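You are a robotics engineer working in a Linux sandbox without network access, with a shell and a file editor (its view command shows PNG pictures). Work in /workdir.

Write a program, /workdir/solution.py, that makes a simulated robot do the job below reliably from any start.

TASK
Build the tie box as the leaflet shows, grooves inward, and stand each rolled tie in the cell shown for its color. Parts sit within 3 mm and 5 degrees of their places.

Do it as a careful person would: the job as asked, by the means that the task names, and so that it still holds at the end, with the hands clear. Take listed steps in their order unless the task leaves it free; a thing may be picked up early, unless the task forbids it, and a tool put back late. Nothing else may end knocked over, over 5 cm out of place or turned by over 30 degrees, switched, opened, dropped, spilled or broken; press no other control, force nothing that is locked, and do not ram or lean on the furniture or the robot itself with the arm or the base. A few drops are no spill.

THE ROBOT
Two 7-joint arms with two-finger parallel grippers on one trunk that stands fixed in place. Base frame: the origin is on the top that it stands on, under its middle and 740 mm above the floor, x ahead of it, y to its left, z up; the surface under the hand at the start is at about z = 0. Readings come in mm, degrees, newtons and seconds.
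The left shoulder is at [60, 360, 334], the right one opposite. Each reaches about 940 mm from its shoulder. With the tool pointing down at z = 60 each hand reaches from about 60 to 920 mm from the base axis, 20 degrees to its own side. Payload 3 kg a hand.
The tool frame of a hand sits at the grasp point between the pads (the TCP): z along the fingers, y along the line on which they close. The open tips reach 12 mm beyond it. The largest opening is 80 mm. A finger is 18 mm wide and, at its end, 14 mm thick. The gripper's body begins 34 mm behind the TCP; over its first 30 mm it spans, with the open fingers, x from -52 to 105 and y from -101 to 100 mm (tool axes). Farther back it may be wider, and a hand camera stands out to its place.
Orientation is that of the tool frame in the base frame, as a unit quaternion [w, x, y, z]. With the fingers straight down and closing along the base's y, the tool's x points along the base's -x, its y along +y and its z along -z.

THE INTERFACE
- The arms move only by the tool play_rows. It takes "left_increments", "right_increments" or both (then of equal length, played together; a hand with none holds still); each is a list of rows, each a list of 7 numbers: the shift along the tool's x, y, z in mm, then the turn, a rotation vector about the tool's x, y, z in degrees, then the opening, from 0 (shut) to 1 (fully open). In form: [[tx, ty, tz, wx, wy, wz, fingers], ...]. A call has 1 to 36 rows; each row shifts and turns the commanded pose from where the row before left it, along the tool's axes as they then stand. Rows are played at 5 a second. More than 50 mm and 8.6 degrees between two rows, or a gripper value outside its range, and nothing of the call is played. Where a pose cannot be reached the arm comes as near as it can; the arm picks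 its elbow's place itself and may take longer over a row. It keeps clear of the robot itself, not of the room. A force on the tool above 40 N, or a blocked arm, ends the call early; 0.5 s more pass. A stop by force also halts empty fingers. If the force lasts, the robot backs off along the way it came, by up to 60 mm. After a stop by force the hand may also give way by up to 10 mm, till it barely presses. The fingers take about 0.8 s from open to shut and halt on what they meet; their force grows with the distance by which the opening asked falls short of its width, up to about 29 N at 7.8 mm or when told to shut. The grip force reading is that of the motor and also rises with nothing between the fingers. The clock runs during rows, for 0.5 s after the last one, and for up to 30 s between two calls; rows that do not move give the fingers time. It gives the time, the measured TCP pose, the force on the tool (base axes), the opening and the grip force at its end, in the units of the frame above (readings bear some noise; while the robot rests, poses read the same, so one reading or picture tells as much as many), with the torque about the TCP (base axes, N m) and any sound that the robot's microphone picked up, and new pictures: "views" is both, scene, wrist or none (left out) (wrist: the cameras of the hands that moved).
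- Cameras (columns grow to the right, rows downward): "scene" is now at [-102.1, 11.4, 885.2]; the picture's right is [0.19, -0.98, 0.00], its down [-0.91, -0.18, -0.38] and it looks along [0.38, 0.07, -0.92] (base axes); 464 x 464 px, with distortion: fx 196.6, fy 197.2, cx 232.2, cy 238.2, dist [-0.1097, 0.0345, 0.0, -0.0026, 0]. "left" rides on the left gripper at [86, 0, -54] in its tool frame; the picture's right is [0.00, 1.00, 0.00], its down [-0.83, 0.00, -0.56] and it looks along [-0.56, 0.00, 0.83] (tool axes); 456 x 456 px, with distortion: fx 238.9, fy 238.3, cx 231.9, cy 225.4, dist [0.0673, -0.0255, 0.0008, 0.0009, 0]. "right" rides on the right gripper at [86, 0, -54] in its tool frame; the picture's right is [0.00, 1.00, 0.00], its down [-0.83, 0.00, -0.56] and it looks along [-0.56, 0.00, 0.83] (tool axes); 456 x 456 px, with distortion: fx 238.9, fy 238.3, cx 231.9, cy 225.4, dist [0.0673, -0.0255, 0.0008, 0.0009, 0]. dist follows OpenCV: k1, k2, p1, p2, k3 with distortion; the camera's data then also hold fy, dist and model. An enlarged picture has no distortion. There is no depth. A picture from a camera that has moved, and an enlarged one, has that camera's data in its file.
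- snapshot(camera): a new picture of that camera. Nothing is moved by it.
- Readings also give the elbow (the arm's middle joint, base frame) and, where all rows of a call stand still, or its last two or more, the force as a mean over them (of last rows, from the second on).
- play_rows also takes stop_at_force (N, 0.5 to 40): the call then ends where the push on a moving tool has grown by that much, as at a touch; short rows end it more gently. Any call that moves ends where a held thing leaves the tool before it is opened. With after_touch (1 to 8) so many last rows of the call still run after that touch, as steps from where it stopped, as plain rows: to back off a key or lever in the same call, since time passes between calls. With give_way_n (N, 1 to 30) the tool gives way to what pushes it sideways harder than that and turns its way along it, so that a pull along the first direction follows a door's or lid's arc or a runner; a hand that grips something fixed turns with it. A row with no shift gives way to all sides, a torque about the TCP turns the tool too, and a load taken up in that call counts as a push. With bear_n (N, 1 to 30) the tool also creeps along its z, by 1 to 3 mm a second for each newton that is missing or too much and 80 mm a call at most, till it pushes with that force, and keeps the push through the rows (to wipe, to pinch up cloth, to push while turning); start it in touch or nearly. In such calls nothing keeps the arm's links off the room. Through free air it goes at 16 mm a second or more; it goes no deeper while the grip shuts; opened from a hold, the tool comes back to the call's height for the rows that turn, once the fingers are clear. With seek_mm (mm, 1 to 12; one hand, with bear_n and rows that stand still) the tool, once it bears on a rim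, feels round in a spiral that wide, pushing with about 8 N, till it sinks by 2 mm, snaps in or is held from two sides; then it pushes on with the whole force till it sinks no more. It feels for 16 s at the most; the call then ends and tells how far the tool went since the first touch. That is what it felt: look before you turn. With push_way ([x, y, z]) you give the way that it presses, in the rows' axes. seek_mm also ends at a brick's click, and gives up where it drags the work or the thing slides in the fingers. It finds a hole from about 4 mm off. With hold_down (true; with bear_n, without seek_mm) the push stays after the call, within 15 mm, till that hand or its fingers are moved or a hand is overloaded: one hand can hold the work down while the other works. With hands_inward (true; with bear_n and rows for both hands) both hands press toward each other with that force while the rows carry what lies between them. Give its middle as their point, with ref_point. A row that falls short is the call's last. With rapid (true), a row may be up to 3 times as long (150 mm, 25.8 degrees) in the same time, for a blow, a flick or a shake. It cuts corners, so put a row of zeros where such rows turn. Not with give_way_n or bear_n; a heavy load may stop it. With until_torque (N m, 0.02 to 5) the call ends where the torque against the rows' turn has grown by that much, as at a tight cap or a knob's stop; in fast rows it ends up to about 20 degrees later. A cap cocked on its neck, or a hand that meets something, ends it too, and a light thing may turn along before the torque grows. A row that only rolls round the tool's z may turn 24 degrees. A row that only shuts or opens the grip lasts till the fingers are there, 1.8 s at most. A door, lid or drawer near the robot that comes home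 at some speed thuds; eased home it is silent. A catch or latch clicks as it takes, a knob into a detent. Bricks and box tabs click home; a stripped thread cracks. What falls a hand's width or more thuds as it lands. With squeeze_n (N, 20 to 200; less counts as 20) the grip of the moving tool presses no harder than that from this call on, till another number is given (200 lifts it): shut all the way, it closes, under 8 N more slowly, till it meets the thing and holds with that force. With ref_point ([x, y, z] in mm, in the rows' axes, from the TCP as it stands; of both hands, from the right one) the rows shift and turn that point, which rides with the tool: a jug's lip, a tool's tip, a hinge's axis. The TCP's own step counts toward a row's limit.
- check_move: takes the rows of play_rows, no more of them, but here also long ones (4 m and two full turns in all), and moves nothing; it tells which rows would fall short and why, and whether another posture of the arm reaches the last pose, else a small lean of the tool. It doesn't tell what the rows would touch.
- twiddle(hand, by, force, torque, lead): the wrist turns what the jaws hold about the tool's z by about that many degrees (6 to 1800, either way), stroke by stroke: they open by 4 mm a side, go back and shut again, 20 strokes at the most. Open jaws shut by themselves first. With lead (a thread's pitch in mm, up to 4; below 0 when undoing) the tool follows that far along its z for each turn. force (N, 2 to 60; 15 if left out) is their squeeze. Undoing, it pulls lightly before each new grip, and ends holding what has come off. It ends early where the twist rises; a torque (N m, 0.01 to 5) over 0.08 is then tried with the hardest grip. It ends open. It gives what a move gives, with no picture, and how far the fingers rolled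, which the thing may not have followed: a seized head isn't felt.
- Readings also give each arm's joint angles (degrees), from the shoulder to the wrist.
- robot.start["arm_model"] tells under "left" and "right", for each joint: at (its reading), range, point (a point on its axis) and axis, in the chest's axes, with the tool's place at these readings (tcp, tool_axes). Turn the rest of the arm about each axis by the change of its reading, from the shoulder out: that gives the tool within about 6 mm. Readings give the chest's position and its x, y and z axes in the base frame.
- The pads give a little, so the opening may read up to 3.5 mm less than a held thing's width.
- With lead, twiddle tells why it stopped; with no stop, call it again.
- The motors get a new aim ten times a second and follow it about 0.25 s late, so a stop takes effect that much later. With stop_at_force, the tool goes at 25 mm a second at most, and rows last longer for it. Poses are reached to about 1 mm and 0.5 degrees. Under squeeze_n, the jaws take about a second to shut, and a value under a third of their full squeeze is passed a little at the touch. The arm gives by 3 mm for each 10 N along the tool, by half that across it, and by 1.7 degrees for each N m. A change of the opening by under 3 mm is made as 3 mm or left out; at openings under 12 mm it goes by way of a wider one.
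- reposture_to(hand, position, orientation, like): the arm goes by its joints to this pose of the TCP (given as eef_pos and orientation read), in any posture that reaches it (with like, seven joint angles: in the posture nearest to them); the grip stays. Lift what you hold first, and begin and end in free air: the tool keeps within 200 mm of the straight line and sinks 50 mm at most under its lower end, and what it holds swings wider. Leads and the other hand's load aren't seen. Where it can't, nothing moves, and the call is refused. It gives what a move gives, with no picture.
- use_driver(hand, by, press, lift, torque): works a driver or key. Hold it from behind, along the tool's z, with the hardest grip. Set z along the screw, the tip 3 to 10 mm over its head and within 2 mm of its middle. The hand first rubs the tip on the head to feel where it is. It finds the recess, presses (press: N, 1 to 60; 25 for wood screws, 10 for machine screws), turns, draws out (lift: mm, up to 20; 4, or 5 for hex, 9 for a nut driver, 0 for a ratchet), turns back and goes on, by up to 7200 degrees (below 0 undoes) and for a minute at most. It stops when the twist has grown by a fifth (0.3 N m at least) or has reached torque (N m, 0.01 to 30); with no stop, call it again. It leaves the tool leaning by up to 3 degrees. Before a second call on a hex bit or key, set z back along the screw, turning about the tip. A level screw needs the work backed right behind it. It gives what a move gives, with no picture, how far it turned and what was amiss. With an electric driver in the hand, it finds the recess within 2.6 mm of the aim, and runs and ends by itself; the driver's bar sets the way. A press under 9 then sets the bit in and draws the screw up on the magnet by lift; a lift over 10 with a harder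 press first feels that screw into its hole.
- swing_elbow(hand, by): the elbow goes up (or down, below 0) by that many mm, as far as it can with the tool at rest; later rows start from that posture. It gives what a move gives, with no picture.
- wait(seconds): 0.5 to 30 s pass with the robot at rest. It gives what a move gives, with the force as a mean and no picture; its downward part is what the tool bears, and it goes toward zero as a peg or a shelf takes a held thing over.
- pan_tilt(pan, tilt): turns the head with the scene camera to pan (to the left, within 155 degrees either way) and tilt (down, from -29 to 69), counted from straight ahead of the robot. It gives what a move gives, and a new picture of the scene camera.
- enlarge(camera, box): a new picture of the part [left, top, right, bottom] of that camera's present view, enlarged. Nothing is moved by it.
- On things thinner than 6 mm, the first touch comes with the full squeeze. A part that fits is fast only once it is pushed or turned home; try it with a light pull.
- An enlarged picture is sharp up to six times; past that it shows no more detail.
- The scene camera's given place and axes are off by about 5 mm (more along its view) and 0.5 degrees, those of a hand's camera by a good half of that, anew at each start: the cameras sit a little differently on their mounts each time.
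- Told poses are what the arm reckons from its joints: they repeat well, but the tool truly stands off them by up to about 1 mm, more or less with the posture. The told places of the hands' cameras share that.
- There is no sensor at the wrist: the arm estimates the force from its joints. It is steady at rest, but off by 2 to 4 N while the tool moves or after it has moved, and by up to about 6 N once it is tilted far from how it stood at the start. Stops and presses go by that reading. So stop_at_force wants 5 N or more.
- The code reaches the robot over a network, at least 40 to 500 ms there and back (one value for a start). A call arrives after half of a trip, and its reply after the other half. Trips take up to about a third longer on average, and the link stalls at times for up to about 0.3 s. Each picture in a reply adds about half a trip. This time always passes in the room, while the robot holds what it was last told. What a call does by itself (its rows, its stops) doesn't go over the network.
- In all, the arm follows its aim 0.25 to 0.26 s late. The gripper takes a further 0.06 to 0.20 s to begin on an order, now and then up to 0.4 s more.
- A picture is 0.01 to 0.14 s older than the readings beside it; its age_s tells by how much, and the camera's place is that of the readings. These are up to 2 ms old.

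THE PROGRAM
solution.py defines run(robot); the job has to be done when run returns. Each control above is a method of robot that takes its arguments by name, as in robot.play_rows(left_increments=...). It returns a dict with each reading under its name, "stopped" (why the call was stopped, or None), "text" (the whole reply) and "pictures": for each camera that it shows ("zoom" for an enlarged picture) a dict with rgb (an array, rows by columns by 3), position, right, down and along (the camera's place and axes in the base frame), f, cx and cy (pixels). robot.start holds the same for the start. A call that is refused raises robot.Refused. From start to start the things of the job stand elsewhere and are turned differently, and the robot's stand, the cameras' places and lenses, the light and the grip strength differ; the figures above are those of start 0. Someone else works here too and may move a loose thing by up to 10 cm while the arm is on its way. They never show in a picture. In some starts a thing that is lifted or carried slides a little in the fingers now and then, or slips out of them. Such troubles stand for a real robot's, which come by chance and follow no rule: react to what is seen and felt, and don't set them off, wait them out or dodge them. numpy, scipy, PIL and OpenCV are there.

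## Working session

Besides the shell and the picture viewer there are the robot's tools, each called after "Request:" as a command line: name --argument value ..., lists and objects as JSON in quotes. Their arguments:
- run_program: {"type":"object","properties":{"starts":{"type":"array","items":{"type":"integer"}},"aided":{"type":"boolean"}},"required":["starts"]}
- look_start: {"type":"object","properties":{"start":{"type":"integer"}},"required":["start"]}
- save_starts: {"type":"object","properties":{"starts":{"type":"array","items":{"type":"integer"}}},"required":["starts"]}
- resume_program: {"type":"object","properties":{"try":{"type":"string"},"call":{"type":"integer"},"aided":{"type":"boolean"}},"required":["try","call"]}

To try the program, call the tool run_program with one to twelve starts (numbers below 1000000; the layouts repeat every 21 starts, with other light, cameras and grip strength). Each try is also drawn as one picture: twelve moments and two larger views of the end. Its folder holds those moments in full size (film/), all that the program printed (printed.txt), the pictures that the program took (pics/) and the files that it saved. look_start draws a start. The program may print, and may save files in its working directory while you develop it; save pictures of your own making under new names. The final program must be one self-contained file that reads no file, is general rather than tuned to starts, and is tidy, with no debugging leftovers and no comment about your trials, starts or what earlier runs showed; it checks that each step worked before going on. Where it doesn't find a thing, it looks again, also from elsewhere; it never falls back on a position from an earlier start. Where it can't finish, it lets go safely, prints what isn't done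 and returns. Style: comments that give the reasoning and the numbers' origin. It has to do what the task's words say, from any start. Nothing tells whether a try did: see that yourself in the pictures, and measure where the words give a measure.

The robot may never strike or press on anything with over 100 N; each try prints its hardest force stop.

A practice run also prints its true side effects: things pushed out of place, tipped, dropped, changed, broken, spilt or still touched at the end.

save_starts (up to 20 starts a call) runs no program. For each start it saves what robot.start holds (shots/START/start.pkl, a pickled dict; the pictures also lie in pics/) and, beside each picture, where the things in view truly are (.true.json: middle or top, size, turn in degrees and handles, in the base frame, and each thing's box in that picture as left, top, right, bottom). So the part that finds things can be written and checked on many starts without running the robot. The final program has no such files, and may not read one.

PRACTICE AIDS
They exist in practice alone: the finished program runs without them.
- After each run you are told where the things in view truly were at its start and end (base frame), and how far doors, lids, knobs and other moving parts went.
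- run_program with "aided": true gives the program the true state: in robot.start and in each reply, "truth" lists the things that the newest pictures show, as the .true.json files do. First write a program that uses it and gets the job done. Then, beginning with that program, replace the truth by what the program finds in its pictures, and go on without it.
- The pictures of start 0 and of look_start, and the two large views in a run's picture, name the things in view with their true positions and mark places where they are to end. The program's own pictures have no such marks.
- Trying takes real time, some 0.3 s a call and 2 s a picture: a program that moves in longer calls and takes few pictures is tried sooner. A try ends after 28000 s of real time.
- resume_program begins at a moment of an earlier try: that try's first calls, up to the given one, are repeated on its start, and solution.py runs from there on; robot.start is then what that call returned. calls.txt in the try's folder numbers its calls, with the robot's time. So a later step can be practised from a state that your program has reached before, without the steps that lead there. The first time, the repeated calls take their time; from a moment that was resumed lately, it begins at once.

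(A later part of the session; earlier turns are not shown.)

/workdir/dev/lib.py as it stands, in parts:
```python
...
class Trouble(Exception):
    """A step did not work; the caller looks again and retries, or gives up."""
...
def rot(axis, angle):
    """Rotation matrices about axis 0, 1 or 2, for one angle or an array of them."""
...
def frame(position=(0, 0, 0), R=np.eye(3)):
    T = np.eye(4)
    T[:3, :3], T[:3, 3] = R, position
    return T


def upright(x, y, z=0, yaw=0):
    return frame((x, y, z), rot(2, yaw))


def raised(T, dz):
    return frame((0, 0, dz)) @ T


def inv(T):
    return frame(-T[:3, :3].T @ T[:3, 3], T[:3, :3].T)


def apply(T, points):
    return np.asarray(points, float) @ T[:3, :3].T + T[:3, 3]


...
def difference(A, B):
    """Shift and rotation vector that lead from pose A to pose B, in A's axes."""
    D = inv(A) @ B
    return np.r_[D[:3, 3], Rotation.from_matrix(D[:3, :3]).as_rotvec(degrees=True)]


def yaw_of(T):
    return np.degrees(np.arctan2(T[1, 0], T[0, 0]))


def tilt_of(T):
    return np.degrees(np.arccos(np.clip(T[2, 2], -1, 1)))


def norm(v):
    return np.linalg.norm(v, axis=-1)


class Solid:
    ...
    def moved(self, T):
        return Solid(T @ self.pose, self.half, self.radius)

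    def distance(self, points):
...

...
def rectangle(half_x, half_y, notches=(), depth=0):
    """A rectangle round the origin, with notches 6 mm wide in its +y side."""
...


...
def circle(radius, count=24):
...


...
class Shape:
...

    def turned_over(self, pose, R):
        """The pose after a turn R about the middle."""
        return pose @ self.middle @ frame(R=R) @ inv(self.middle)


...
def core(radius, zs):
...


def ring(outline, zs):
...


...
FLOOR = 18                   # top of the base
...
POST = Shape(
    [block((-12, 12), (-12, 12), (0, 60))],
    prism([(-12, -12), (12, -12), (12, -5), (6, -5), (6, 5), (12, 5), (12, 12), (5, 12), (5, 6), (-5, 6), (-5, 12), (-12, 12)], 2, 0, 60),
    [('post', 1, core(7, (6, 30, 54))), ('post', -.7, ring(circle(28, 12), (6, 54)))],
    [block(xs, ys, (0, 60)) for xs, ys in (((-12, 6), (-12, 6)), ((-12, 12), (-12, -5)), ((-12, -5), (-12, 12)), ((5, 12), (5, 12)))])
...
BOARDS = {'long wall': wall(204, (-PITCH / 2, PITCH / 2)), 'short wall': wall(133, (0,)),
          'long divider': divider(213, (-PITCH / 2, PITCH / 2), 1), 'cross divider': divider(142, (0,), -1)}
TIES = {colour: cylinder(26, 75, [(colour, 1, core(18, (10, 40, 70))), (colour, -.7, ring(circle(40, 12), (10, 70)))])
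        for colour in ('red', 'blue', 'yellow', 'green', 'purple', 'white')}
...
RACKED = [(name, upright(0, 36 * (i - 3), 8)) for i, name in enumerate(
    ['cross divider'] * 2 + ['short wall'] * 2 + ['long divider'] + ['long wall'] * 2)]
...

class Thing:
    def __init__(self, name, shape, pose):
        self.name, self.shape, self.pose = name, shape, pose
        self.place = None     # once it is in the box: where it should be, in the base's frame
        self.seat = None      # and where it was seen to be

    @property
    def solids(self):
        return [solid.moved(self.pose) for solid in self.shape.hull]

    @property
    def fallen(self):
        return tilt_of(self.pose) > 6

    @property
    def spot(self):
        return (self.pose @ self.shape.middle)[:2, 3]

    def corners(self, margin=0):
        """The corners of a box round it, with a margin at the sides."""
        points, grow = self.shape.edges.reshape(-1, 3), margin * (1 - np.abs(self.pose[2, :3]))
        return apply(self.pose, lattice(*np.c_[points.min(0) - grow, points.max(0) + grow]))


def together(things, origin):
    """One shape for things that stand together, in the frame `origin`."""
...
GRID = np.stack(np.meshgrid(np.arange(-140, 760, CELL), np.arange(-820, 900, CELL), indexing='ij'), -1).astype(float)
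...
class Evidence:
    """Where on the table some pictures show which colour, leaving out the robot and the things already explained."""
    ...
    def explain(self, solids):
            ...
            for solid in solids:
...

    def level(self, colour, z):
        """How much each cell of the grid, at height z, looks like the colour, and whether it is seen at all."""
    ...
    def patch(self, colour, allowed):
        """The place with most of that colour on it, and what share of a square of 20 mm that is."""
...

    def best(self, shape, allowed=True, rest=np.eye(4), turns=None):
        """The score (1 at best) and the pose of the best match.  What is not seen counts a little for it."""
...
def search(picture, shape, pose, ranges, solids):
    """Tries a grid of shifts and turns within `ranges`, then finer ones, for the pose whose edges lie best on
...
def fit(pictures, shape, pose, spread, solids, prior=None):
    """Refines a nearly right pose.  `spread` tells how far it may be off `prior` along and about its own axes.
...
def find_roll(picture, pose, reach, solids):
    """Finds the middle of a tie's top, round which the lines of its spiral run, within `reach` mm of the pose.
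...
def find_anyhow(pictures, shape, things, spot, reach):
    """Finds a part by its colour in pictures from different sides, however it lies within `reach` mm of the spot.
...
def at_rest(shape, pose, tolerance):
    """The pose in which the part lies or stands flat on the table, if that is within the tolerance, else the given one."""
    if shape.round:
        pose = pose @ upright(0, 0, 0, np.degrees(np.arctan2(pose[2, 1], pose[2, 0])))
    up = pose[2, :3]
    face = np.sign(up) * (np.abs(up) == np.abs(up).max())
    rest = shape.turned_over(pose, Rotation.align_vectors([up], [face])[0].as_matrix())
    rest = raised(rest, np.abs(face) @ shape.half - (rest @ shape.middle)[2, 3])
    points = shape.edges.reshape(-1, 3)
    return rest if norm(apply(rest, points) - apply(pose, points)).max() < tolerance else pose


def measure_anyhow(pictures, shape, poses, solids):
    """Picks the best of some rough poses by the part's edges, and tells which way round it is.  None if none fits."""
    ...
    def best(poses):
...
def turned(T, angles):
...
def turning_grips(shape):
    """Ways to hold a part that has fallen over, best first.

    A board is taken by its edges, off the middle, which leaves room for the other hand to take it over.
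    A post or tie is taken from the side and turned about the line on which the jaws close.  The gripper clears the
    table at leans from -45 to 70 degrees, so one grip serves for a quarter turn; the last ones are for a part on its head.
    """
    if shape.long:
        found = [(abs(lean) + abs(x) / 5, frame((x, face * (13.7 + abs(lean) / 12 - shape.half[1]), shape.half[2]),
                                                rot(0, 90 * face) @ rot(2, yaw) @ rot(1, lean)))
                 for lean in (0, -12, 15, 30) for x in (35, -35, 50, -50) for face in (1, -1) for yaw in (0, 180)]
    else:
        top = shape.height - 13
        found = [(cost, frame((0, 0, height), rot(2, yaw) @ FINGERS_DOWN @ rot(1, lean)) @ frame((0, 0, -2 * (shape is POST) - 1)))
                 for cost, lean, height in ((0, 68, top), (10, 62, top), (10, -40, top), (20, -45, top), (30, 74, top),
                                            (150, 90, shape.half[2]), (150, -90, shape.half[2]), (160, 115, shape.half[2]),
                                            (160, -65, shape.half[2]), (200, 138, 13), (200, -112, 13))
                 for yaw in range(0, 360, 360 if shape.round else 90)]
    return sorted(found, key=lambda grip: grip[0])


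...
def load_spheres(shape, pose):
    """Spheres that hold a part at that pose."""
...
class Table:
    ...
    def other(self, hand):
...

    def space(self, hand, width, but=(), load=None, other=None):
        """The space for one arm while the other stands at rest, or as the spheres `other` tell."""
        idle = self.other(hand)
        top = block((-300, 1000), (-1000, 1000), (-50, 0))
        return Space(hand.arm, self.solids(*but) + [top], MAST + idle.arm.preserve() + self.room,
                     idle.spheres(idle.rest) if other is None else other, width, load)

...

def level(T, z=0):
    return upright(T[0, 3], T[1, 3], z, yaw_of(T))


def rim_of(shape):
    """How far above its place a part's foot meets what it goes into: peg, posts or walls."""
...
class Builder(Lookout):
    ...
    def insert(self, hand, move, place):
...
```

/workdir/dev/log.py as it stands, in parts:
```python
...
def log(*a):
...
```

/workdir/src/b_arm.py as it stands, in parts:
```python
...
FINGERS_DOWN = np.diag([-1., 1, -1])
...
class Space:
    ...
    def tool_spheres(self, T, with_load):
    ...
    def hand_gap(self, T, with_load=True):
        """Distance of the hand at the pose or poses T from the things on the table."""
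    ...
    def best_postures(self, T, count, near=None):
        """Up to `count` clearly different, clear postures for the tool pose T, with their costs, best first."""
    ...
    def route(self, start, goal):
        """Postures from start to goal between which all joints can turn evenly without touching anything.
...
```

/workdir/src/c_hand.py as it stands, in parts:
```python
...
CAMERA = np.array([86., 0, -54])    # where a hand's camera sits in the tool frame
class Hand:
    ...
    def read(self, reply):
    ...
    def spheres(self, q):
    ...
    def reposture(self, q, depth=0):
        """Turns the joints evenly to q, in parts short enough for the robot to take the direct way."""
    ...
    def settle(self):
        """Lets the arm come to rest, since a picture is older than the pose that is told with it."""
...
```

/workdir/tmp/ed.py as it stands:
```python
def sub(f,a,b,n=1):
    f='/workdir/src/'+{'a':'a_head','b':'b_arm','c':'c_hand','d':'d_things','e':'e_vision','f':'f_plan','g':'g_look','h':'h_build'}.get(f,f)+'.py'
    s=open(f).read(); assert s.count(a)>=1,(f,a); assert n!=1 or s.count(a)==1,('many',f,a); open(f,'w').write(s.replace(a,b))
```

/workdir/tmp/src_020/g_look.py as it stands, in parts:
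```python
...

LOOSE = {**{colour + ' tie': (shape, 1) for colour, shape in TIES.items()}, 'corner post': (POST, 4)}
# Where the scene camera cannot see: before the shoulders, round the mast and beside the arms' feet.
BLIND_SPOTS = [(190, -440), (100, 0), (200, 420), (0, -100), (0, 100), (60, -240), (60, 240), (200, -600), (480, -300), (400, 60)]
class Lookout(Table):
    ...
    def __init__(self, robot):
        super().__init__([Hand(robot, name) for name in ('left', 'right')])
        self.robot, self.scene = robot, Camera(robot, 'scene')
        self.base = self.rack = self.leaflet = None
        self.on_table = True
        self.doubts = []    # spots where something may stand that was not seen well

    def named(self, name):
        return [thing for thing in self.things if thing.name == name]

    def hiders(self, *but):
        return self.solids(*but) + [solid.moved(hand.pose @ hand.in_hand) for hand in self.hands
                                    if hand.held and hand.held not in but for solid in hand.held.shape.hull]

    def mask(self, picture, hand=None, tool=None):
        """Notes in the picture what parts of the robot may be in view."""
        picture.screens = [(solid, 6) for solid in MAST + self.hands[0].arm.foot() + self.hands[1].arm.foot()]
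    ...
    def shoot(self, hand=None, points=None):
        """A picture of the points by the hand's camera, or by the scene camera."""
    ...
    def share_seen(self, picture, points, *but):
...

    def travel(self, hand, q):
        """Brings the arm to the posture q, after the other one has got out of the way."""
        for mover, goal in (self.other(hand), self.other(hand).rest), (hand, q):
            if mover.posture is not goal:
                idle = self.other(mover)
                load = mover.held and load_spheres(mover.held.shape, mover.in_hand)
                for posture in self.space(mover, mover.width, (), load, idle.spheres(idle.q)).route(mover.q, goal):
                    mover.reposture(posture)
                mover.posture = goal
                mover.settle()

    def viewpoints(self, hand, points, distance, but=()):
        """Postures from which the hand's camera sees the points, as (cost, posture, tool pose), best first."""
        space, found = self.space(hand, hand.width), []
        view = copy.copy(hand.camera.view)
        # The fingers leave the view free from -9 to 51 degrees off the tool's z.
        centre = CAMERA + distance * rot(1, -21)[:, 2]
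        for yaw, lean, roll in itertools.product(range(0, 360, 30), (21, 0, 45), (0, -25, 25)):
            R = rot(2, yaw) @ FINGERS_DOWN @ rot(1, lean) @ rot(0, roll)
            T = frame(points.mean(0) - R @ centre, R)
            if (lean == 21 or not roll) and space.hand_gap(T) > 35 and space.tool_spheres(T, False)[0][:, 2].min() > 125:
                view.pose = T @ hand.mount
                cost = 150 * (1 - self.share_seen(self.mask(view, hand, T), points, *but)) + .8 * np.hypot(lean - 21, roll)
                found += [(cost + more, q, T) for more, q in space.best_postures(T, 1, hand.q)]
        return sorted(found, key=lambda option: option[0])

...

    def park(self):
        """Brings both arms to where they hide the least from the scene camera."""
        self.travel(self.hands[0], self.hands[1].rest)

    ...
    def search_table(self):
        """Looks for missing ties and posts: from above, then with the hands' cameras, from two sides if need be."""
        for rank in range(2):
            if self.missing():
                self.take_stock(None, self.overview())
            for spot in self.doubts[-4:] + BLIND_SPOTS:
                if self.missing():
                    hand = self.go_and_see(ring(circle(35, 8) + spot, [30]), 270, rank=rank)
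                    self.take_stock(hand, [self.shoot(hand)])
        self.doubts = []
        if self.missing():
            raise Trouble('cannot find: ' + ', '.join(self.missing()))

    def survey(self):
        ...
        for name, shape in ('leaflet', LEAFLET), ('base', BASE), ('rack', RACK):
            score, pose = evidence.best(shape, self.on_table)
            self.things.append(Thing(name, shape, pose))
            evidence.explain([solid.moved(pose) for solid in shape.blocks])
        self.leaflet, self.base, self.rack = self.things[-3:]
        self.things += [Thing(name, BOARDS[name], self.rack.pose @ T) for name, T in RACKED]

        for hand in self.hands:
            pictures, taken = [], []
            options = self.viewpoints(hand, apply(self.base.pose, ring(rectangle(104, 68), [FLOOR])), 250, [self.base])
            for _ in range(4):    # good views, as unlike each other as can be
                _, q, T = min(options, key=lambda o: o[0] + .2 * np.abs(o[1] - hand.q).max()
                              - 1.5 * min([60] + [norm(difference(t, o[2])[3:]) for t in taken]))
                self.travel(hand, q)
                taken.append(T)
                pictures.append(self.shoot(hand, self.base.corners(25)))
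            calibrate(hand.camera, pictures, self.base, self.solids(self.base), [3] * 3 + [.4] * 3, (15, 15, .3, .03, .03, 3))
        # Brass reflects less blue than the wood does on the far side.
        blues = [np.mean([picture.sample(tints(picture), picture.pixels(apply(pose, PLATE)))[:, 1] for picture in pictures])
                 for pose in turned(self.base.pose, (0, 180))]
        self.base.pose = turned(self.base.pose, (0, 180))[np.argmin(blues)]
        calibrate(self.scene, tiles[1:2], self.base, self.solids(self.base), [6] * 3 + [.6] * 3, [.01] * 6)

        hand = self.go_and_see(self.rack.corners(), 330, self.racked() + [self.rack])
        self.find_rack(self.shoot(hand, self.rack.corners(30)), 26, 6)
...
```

```bash
cd /workdir && cat > tmp/e4.py <<'E'
import sys; sys.path.insert(0,'tmp')
from ed import sub
sub('h','''def level(T, z=0):
    return upright(T[0, 3], T[1, 3], z, yaw_of(T))


''','')
sub('a','''def tilt_of(T):''','''def level(T, z=0):
    return upright(T[0, 3], T[1, 3], z, yaw_of(T))


def tilt_of(T):''')
sub('d','''

class Thing:''','''
LOOSE = {**{colour + ' tie': (shape, 1) for colour, shape in TIES.items()}, 'corner post': (POST, 4)}    # shape and number
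KIT = {**LOOSE, **{name: (shape, [other for other, _ in RACKED].count(name)) for name, shape in BOARDS.items()}}


class Thing:''')
sub('d','''    def turned_over(self, pose, R):''','''    def resting(self, R):
        """The pose on the table, with the middle over the origin, after quarter turns R."""
        return frame((0, 0, np.abs(R[2]) @ self.half), R) @ inv(self.middle)

    def turned_over(self, pose, R):''')
sub('e','''    rest = shape.turned_over(pose, Rotation.align_vectors([up], [face])[0].as_matrix())
    rest = raised(rest, np.abs(face) @ shape.half - (rest @ shape.middle)[2, 3])
''','''    R = pose[:3, :3] @ Rotation.align_vectors([up], [face])[0].as_matrix()
    rest = upright(*(pose @ shape.middle)[:2, 3]) @ shape.resting(R)
''')
sub('f','''@ frame((0, 0, -2 * (shape is POST) - 1)))
                 for cost, lean, height in ((0, 68, top), (10, 62, top), (10, -40, top), (20, -45, top), (30, 74, top),
                                            (150, 90, shape.half[2]), (150, -90, shape.half[2]), (160, 115, shape.half[2]),
                                            (160, -65, shape.half[2]), (200, 138, 13), (200, -112, 13))
''','''@ frame((0, 0, -5 if shape is POST else -1)))
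                 for cost, lean, height in ((0, 68, top), (10, 62, top), (10, -40, top), (20, -45, top), (30, 74, top),
                                            (150, 90, shape.half[2]), (150, -90, shape.half[2]), (170, 138, 13), (170, -112, 13))
''')
sub('f','''    def space(self, hand, width,''','''    def hiders(self, *but):
        """The same with what the hands hold."""
        return self.solids(*but) + [solid.moved(hand.pose @ hand.in_hand) for hand in self.hands
                                    if hand.held and hand.held not in but for solid in hand.held.shape.hull]

    def space(self, hand, width,''')
sub('f','''self.solids(*but) + [top]''','''self.hiders(hand.held, *but) + [top]''')
sub('g','''    def hiders(self, *but):
        return self.solids(*but) + [solid.moved(hand.pose @ hand.in_hand) for hand in self.hands
                                    if hand.held and hand.held not in but for solid in hand.held.shape.hull]

''','')
sub('g','''LOOSE = {**{colour + ' tie': (shape, 1) for colour, shape in TIES.items()}, 'corner post': (POST, 4)}
''','')
sub('g','''        self.doubts = []    # spots where something may stand that was not seen well
''','''        self.doubts = []    # spots where something may stand that was not seen well
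        self.leads = []     # (how likely, spot) where a part may lie that has fallen
''')
sub('g','''    def travel(self, hand, q):
        """Brings the arm to the posture q, after the other one has got out of the way."""
        for mover, goal in (self.other(hand), self.other(hand).rest), (hand, q):
            if mover.posture is not goal:
                idle = self.other(mover)
                load = mover.held and load_spheres(mover.held.shape, mover.in_hand)
                for posture in self.space(mover, mover.width, (), load, idle.spheres(idle.q)).route(mover.q, goal):
                    mover.reposture(posture)
                mover.posture = goal
                mover.settle()
''','''    def go(self, hand, q):
        """Brings the arm to the posture q."""
        if hand.posture is not q:
            idle, load = self.other(hand), hand.held and load_spheres(hand.held.shape, hand.in_hand)
            for posture in self.space(hand, hand.width, (), load, idle.spheres(idle.q)).route(hand.q, q):
                hand.reposture(posture)
            hand.posture = q
            hand.settle()

    def travel(self, hand, q):
        """The same after the other arm has got out of the way."""
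        self.go(self.other(hand), self.other(hand).rest)
        self.go(hand, q)
''')
s=open('src/g_look.py').read()
i=s.index('    def viewpoints('); j=s.index('    def park(self)')
s=s[:i]+'''    def viewpoints(self, hands, points, distance, but=()):
        """Where the hands' cameras see the points from, as (cost, hand, posture, tool pose), best first."""
        # The fingers leave the view free from -9 to 51 degrees off the tool's z.
        centre, found = CAMERA + distance * rot(1, -21)[:, 2], []
        for hand in hands:
            space, view = self.space(hand, hand.width), copy.copy(hand.camera.view)
            for yaw, lean, roll in itertools.product(range(0, 360, 30), (21, 0, 45), (0, -25, 25)):
                R = rot(2, yaw) @ FINGERS_DOWN @ rot(1, lean) @ rot(0, roll)
                T = frame(points.mean(0) - R @ centre, R)
                if (lean == 21 or not roll) and space.hand_gap(T) > 35 and space.tool_spheres(T, False)[0][:, 2].min() > 125:
                    view.pose = T @ hand.mount
                    cost = (150 * (1 - self.share_seen(self.mask(view, hand, T), points, *but)) + .8 * np.hypot(lean - 21, roll)
                            + 25 * (self.other(hand).posture is not self.other(hand).rest))
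                    found += [(cost + more, hand, q, T) for more, q in space.best_postures(T, 1, hand.q)]
        if not found:
            raise Trouble('no camera gets a view')
        return sorted(found, key=lambda option: option[0])

    def go_and_see(self, points, distance, but=(), rank=0):
        """Brings the hand that sees the points best to its viewpoint, or to a later choice, and returns that hand."""
        options = self.viewpoints(self.hands, points, distance, but)
        _, hand, q, _ = options[3 * rank % len(options)]
        self.travel(hand, q)
        return hand

    def views(self, options, count, points):
        """Pictures of the points from good ones of these viewpoints, as unlike each other as can be."""
        def unlike(A, B):
            return .8 * min(norm(difference(A, B)[3:]), 60) + .5 * min(norm(apply(A, CAMERA) - apply(B, CAMERA)), 150)

        pictures, taken = [], []
        for _ in range(count):
            _, hand, q, T = min(options, key=lambda o: o[0] + .2 * np.abs(o[2] - o[1].q).max() - min([200] + [unlike(t, o[3]) for t in taken]))
            self.travel(hand, q)
            taken.append(T)
            pictures.append(self.shoot(hand, points))
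        return pictures

    def locate(self, picture, thing, reach, turns=(0,), turn=4):
        """Measures a loose part that stands within `reach` mm of its pose, and within `turn` degrees of one of `turns`.

        False if the picture does not show it there.
        """
        solids = self.hiders(thing)
        if thing.shape.round:
            pose, score = find_roll(picture, thing.pose, reach, solids)
            found = score > .4 and norm(pose[:3, 3] - thing.pose[:3, 3]) < reach
        else:
            origin = level(thing.pose @ thing.shape.middle, thing.pose[2, 3])
            shape = together([thing], origin)
            tries = sorted((search(picture, shape, pose, (reach, reach, 0, 0, 0, turn), solids) for pose in turned(origin, turns)),
                           key=lambda result: -result[0])
            # The height is known, but left as free as the camera's own is unsure.
            pose, score, length = max((fit([picture], shape, pose, (5, 5, .5, 0, 0, turn), solids) for _, pose in tries[:4]),
                                      key=lambda result: result[1] * result[2])
            pose, found = level(pose, origin[2, 3]) @ inv(origin) @ thing.pose, score > .6 and length > 100
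        log('  locate', thing.name, '%.2f' % score, found, pose[:2, 3], difference(thing.pose, pose)[[0, 1, 5]])  #D
        if found:
            thing.pose = pose
        return found

    def look_closely(self, hand, thing, reach):
        """Measures a standing part in an enlargement, however it is turned."""
        picture = self.shoot(hand, thing.corners(reach + 6))
        return self.locate(picture, thing, reach, range(0, 360, 30), 15)

    def spare(self):
        """The parts that are not in the box yet."""
        return [thing for thing in self.things if thing.name in KIT and thing.seat is None]

    def loose(self):
        """The ties and posts among them that stand upright."""
        return [thing for thing in self.spare() if thing.name in LOOSE and not thing.fallen]

    def missing(self):
        held = [hand.held.name for hand in self.hands if hand.held]
        return [name for name, (_, count) in KIT.items() if len(self.named(name)) + held.count(name) < count]

    def forget(self, thing):
        """Gives up what was known of a part's pose, so that it is searched for."""
        self.things.remove(thing)
        self.leads.append((1, thing.spot))

    def take_stock(self, hand, pictures):
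        """Checks the ties and posts that these pictures show, forgets those that are gone and finds missing ones."""
        evidence = Evidence(pictures)
        for thing in self.loose():
            top = apply(thing.pose, core(thing.shape.half[0], [thing.shape.height + .5]))
            picture = max(pictures, key=lambda picture: self.share_seen(picture, top, thing))
            blur = norm(top[0] - picture.eye) / picture.f    # mm per pixel
            if self.share_seen(picture, top, thing) < 1 or blur > (1 if hand else 2.5):
                continue
            if hand:
                there = self.locate(picture, thing, 6)
            else:
                there = evidence.best(thing.shape, norm(GRID - thing.spot) < 7, frame((0, 0, thing.pose[2, 3])))[0] > .6
            if not there and not self.look_closely(hand, thing, 16):
                self.things.remove(thing)
                self.doubts.append(thing.spot)
        evidence.explain(self.hiders())
        for name in self.missing():
            shape, allowed = KIT[name][0], self.on_table
            for _ in range(7 * (name in LOOSE)):
                room = np.min([solid.distance(np.dstack([GRID, np.full(GRID.shape[:2], 10)])) for solid in self.solids()], 0)
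                score, pose = evidence.best(shape, allowed & (room > shape.half[0] - 6))
                if score < .56 or name not in self.missing():
                    break
                thing = Thing(name, shape, pose)
                if self.look_closely(hand, thing, 16 if shape.round else 10):
                    self.things.append(thing)
                    evidence.explain(thing.solids)
                else:
                    self.doubts.append(thing.spot)
                    allowed = allowed & (norm(GRID - thing.spot) > 30)
        for name in self.missing():
            self.leads.append(evidence.patch(KIT[name][0].marks[0][0], self.on_table))

    def look_for_fallen(self, spot):
        """Finds missing parts round the spot, however they lie: roughly from two sides, then closely from three."""
        around = ring(circle(110, 8) + spot, [20])
        wide = self.views(self.viewpoints(self.hands, around, 330), 2, None)
        for name in self.missing():
            shape = KIT[name][0]
            score, poses = find_anyhow(wide, shape, self.things, spot, 170)
            thing = Thing(name, shape, poses[0])
            log('FALLEN?', name, spot, '%.2f' % score, thing.spot, 'tilt %.0f' % tilt_of(thing.pose))  #D
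            if score > .15:
                close = self.views(self.viewpoints(self.hands, thing.corners(), 200 + shape.size / 2), 3, thing.corners(35))
                score, poses = find_anyhow(close + wide, shape, self.things, thing.spot, 50)
                thing.pose = measure_anyhow(close, shape, poses, self.hiders())
                log('FALLEN', name, '%.2f' % score, thing.pose is not None and ((thing.pose @ shape.middle)[:3, 3], thing.pose[2, :3], yaw_of(thing.pose)))  #D
                if thing.pose is not None and score > (.45 if shape.round else 0):
                    self.things.append(thing)

    def follow_leads(self):
        while self.missing() and max([lead[0] for lead in self.leads], default=0) > .4:
            _, spot = max(self.leads, key=lambda lead: lead[0])
            self.leads = [lead for lead in self.leads if norm(lead[1] - spot) > 60]
            self.look_for_fallen(spot)

'''+s[j:]
open('src/g_look.py','w').write(s)
sub('g','''        """Looks for missing ties and posts: from above, then with the hands' cameras, from two sides if need be."""
        for rank in range(2):
''','''        """Looks for missing parts: where one was lost, from above, then with the hands' cameras, from two sides if need be."""
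        self.follow_leads()
        for rank in range(2):
''')
sub('g','''                    self.take_stock(hand, [self.shoot(hand)])
        self.doubts = []
''','''                    self.take_stock(hand, [self.shoot(hand)])
            self.follow_leads()
        self.doubts, self.leads = [], []
''')
sub('g','''            pictures, taken = [], []
            options = self.viewpoints(hand, apply(self.base.pose, ring(rectangle(104, 68), [FLOOR])), 250, [self.base])
            for _ in range(4):    # good views, as unlike each other as can be
                _, q, T = min(options, key=lambda o: o[0] + .2 * np.abs(o[1] - hand.q).max()
                              - 1.5 * min([60] + [norm(difference(t, o[2])[3:]) for t in taken]))
                self.travel(hand, q)
                taken.append(T)
                pictures.append(self.shoot(hand, self.base.corners(25)))
''','''            options = self.viewpoints([hand], apply(self.base.pose, ring(rectangle(104, 68), [FLOOR])), 250, [self.base])
            pictures = self.views(options, 4, self.base.corners(25))
''')
E
python tmp/e4.py; grep -n "rack" src/*.py | grep -v "^src/d_"
```

```text
src/c_hand.py:72:    """One arm with its gripper and camera.  Keeps track of the commanded pose, from which all rows count."""
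src/f_plan.py:67:    """How far the jaws open to take a part; the boards stand too close in the rack for more."""
src/g_look.py:15:        self.base = self.rack = self.leaflet = None
src/g_look.py:236:        for name, shape in ('leaflet', LEAFLET), ('base', BASE), ('rack', RACK):
src/g_look.py:240:        self.leaflet, self.base, self.rack = self.things[-3:]
src/g_look.py:241:        self.things += [Thing(name, BOARDS[name], self.rack.pose @ T) for name, T in RACKED]
src/g_look.py:253:        hand = self.go_and_see(self.rack.corners(), 330, self.racked() + [self.rack])
src/g_look.py:254:        self.find_rack(self.shoot(hand, self.rack.corners(30)), 26, 6)
src/g_look.py:257:    def racked(self):
src/g_look.py:259:                and self.rack.solids[0].distance(thing.pose[:3, 3]) < 0]
src/g_look.py:261:    def find_rack(self, picture, reach, turn):
src/g_look.py:262:        boards = self.racked()
src/g_look.py:263:        shape, solids = together(boards, self.rack.pose), self.hiders(*boards)
src/g_look.py:264:        pose = search(picture, shape, self.rack.pose, (reach, reach, 0, 0, 0, turn), solids)[1]
src/g_look.py:266:        log('rack', share, difference(self.rack.pose, pose))  #D
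src/g_look.py:267:        shift = pose @ inv(self.rack.pose)
src/g_look.py:268:        for thing in boards + [self.rack]:
src/h_build.py:132:        if thing in self.racked():
src/h_build.py:133:            self.find_rack(picture, 4, 1)
```

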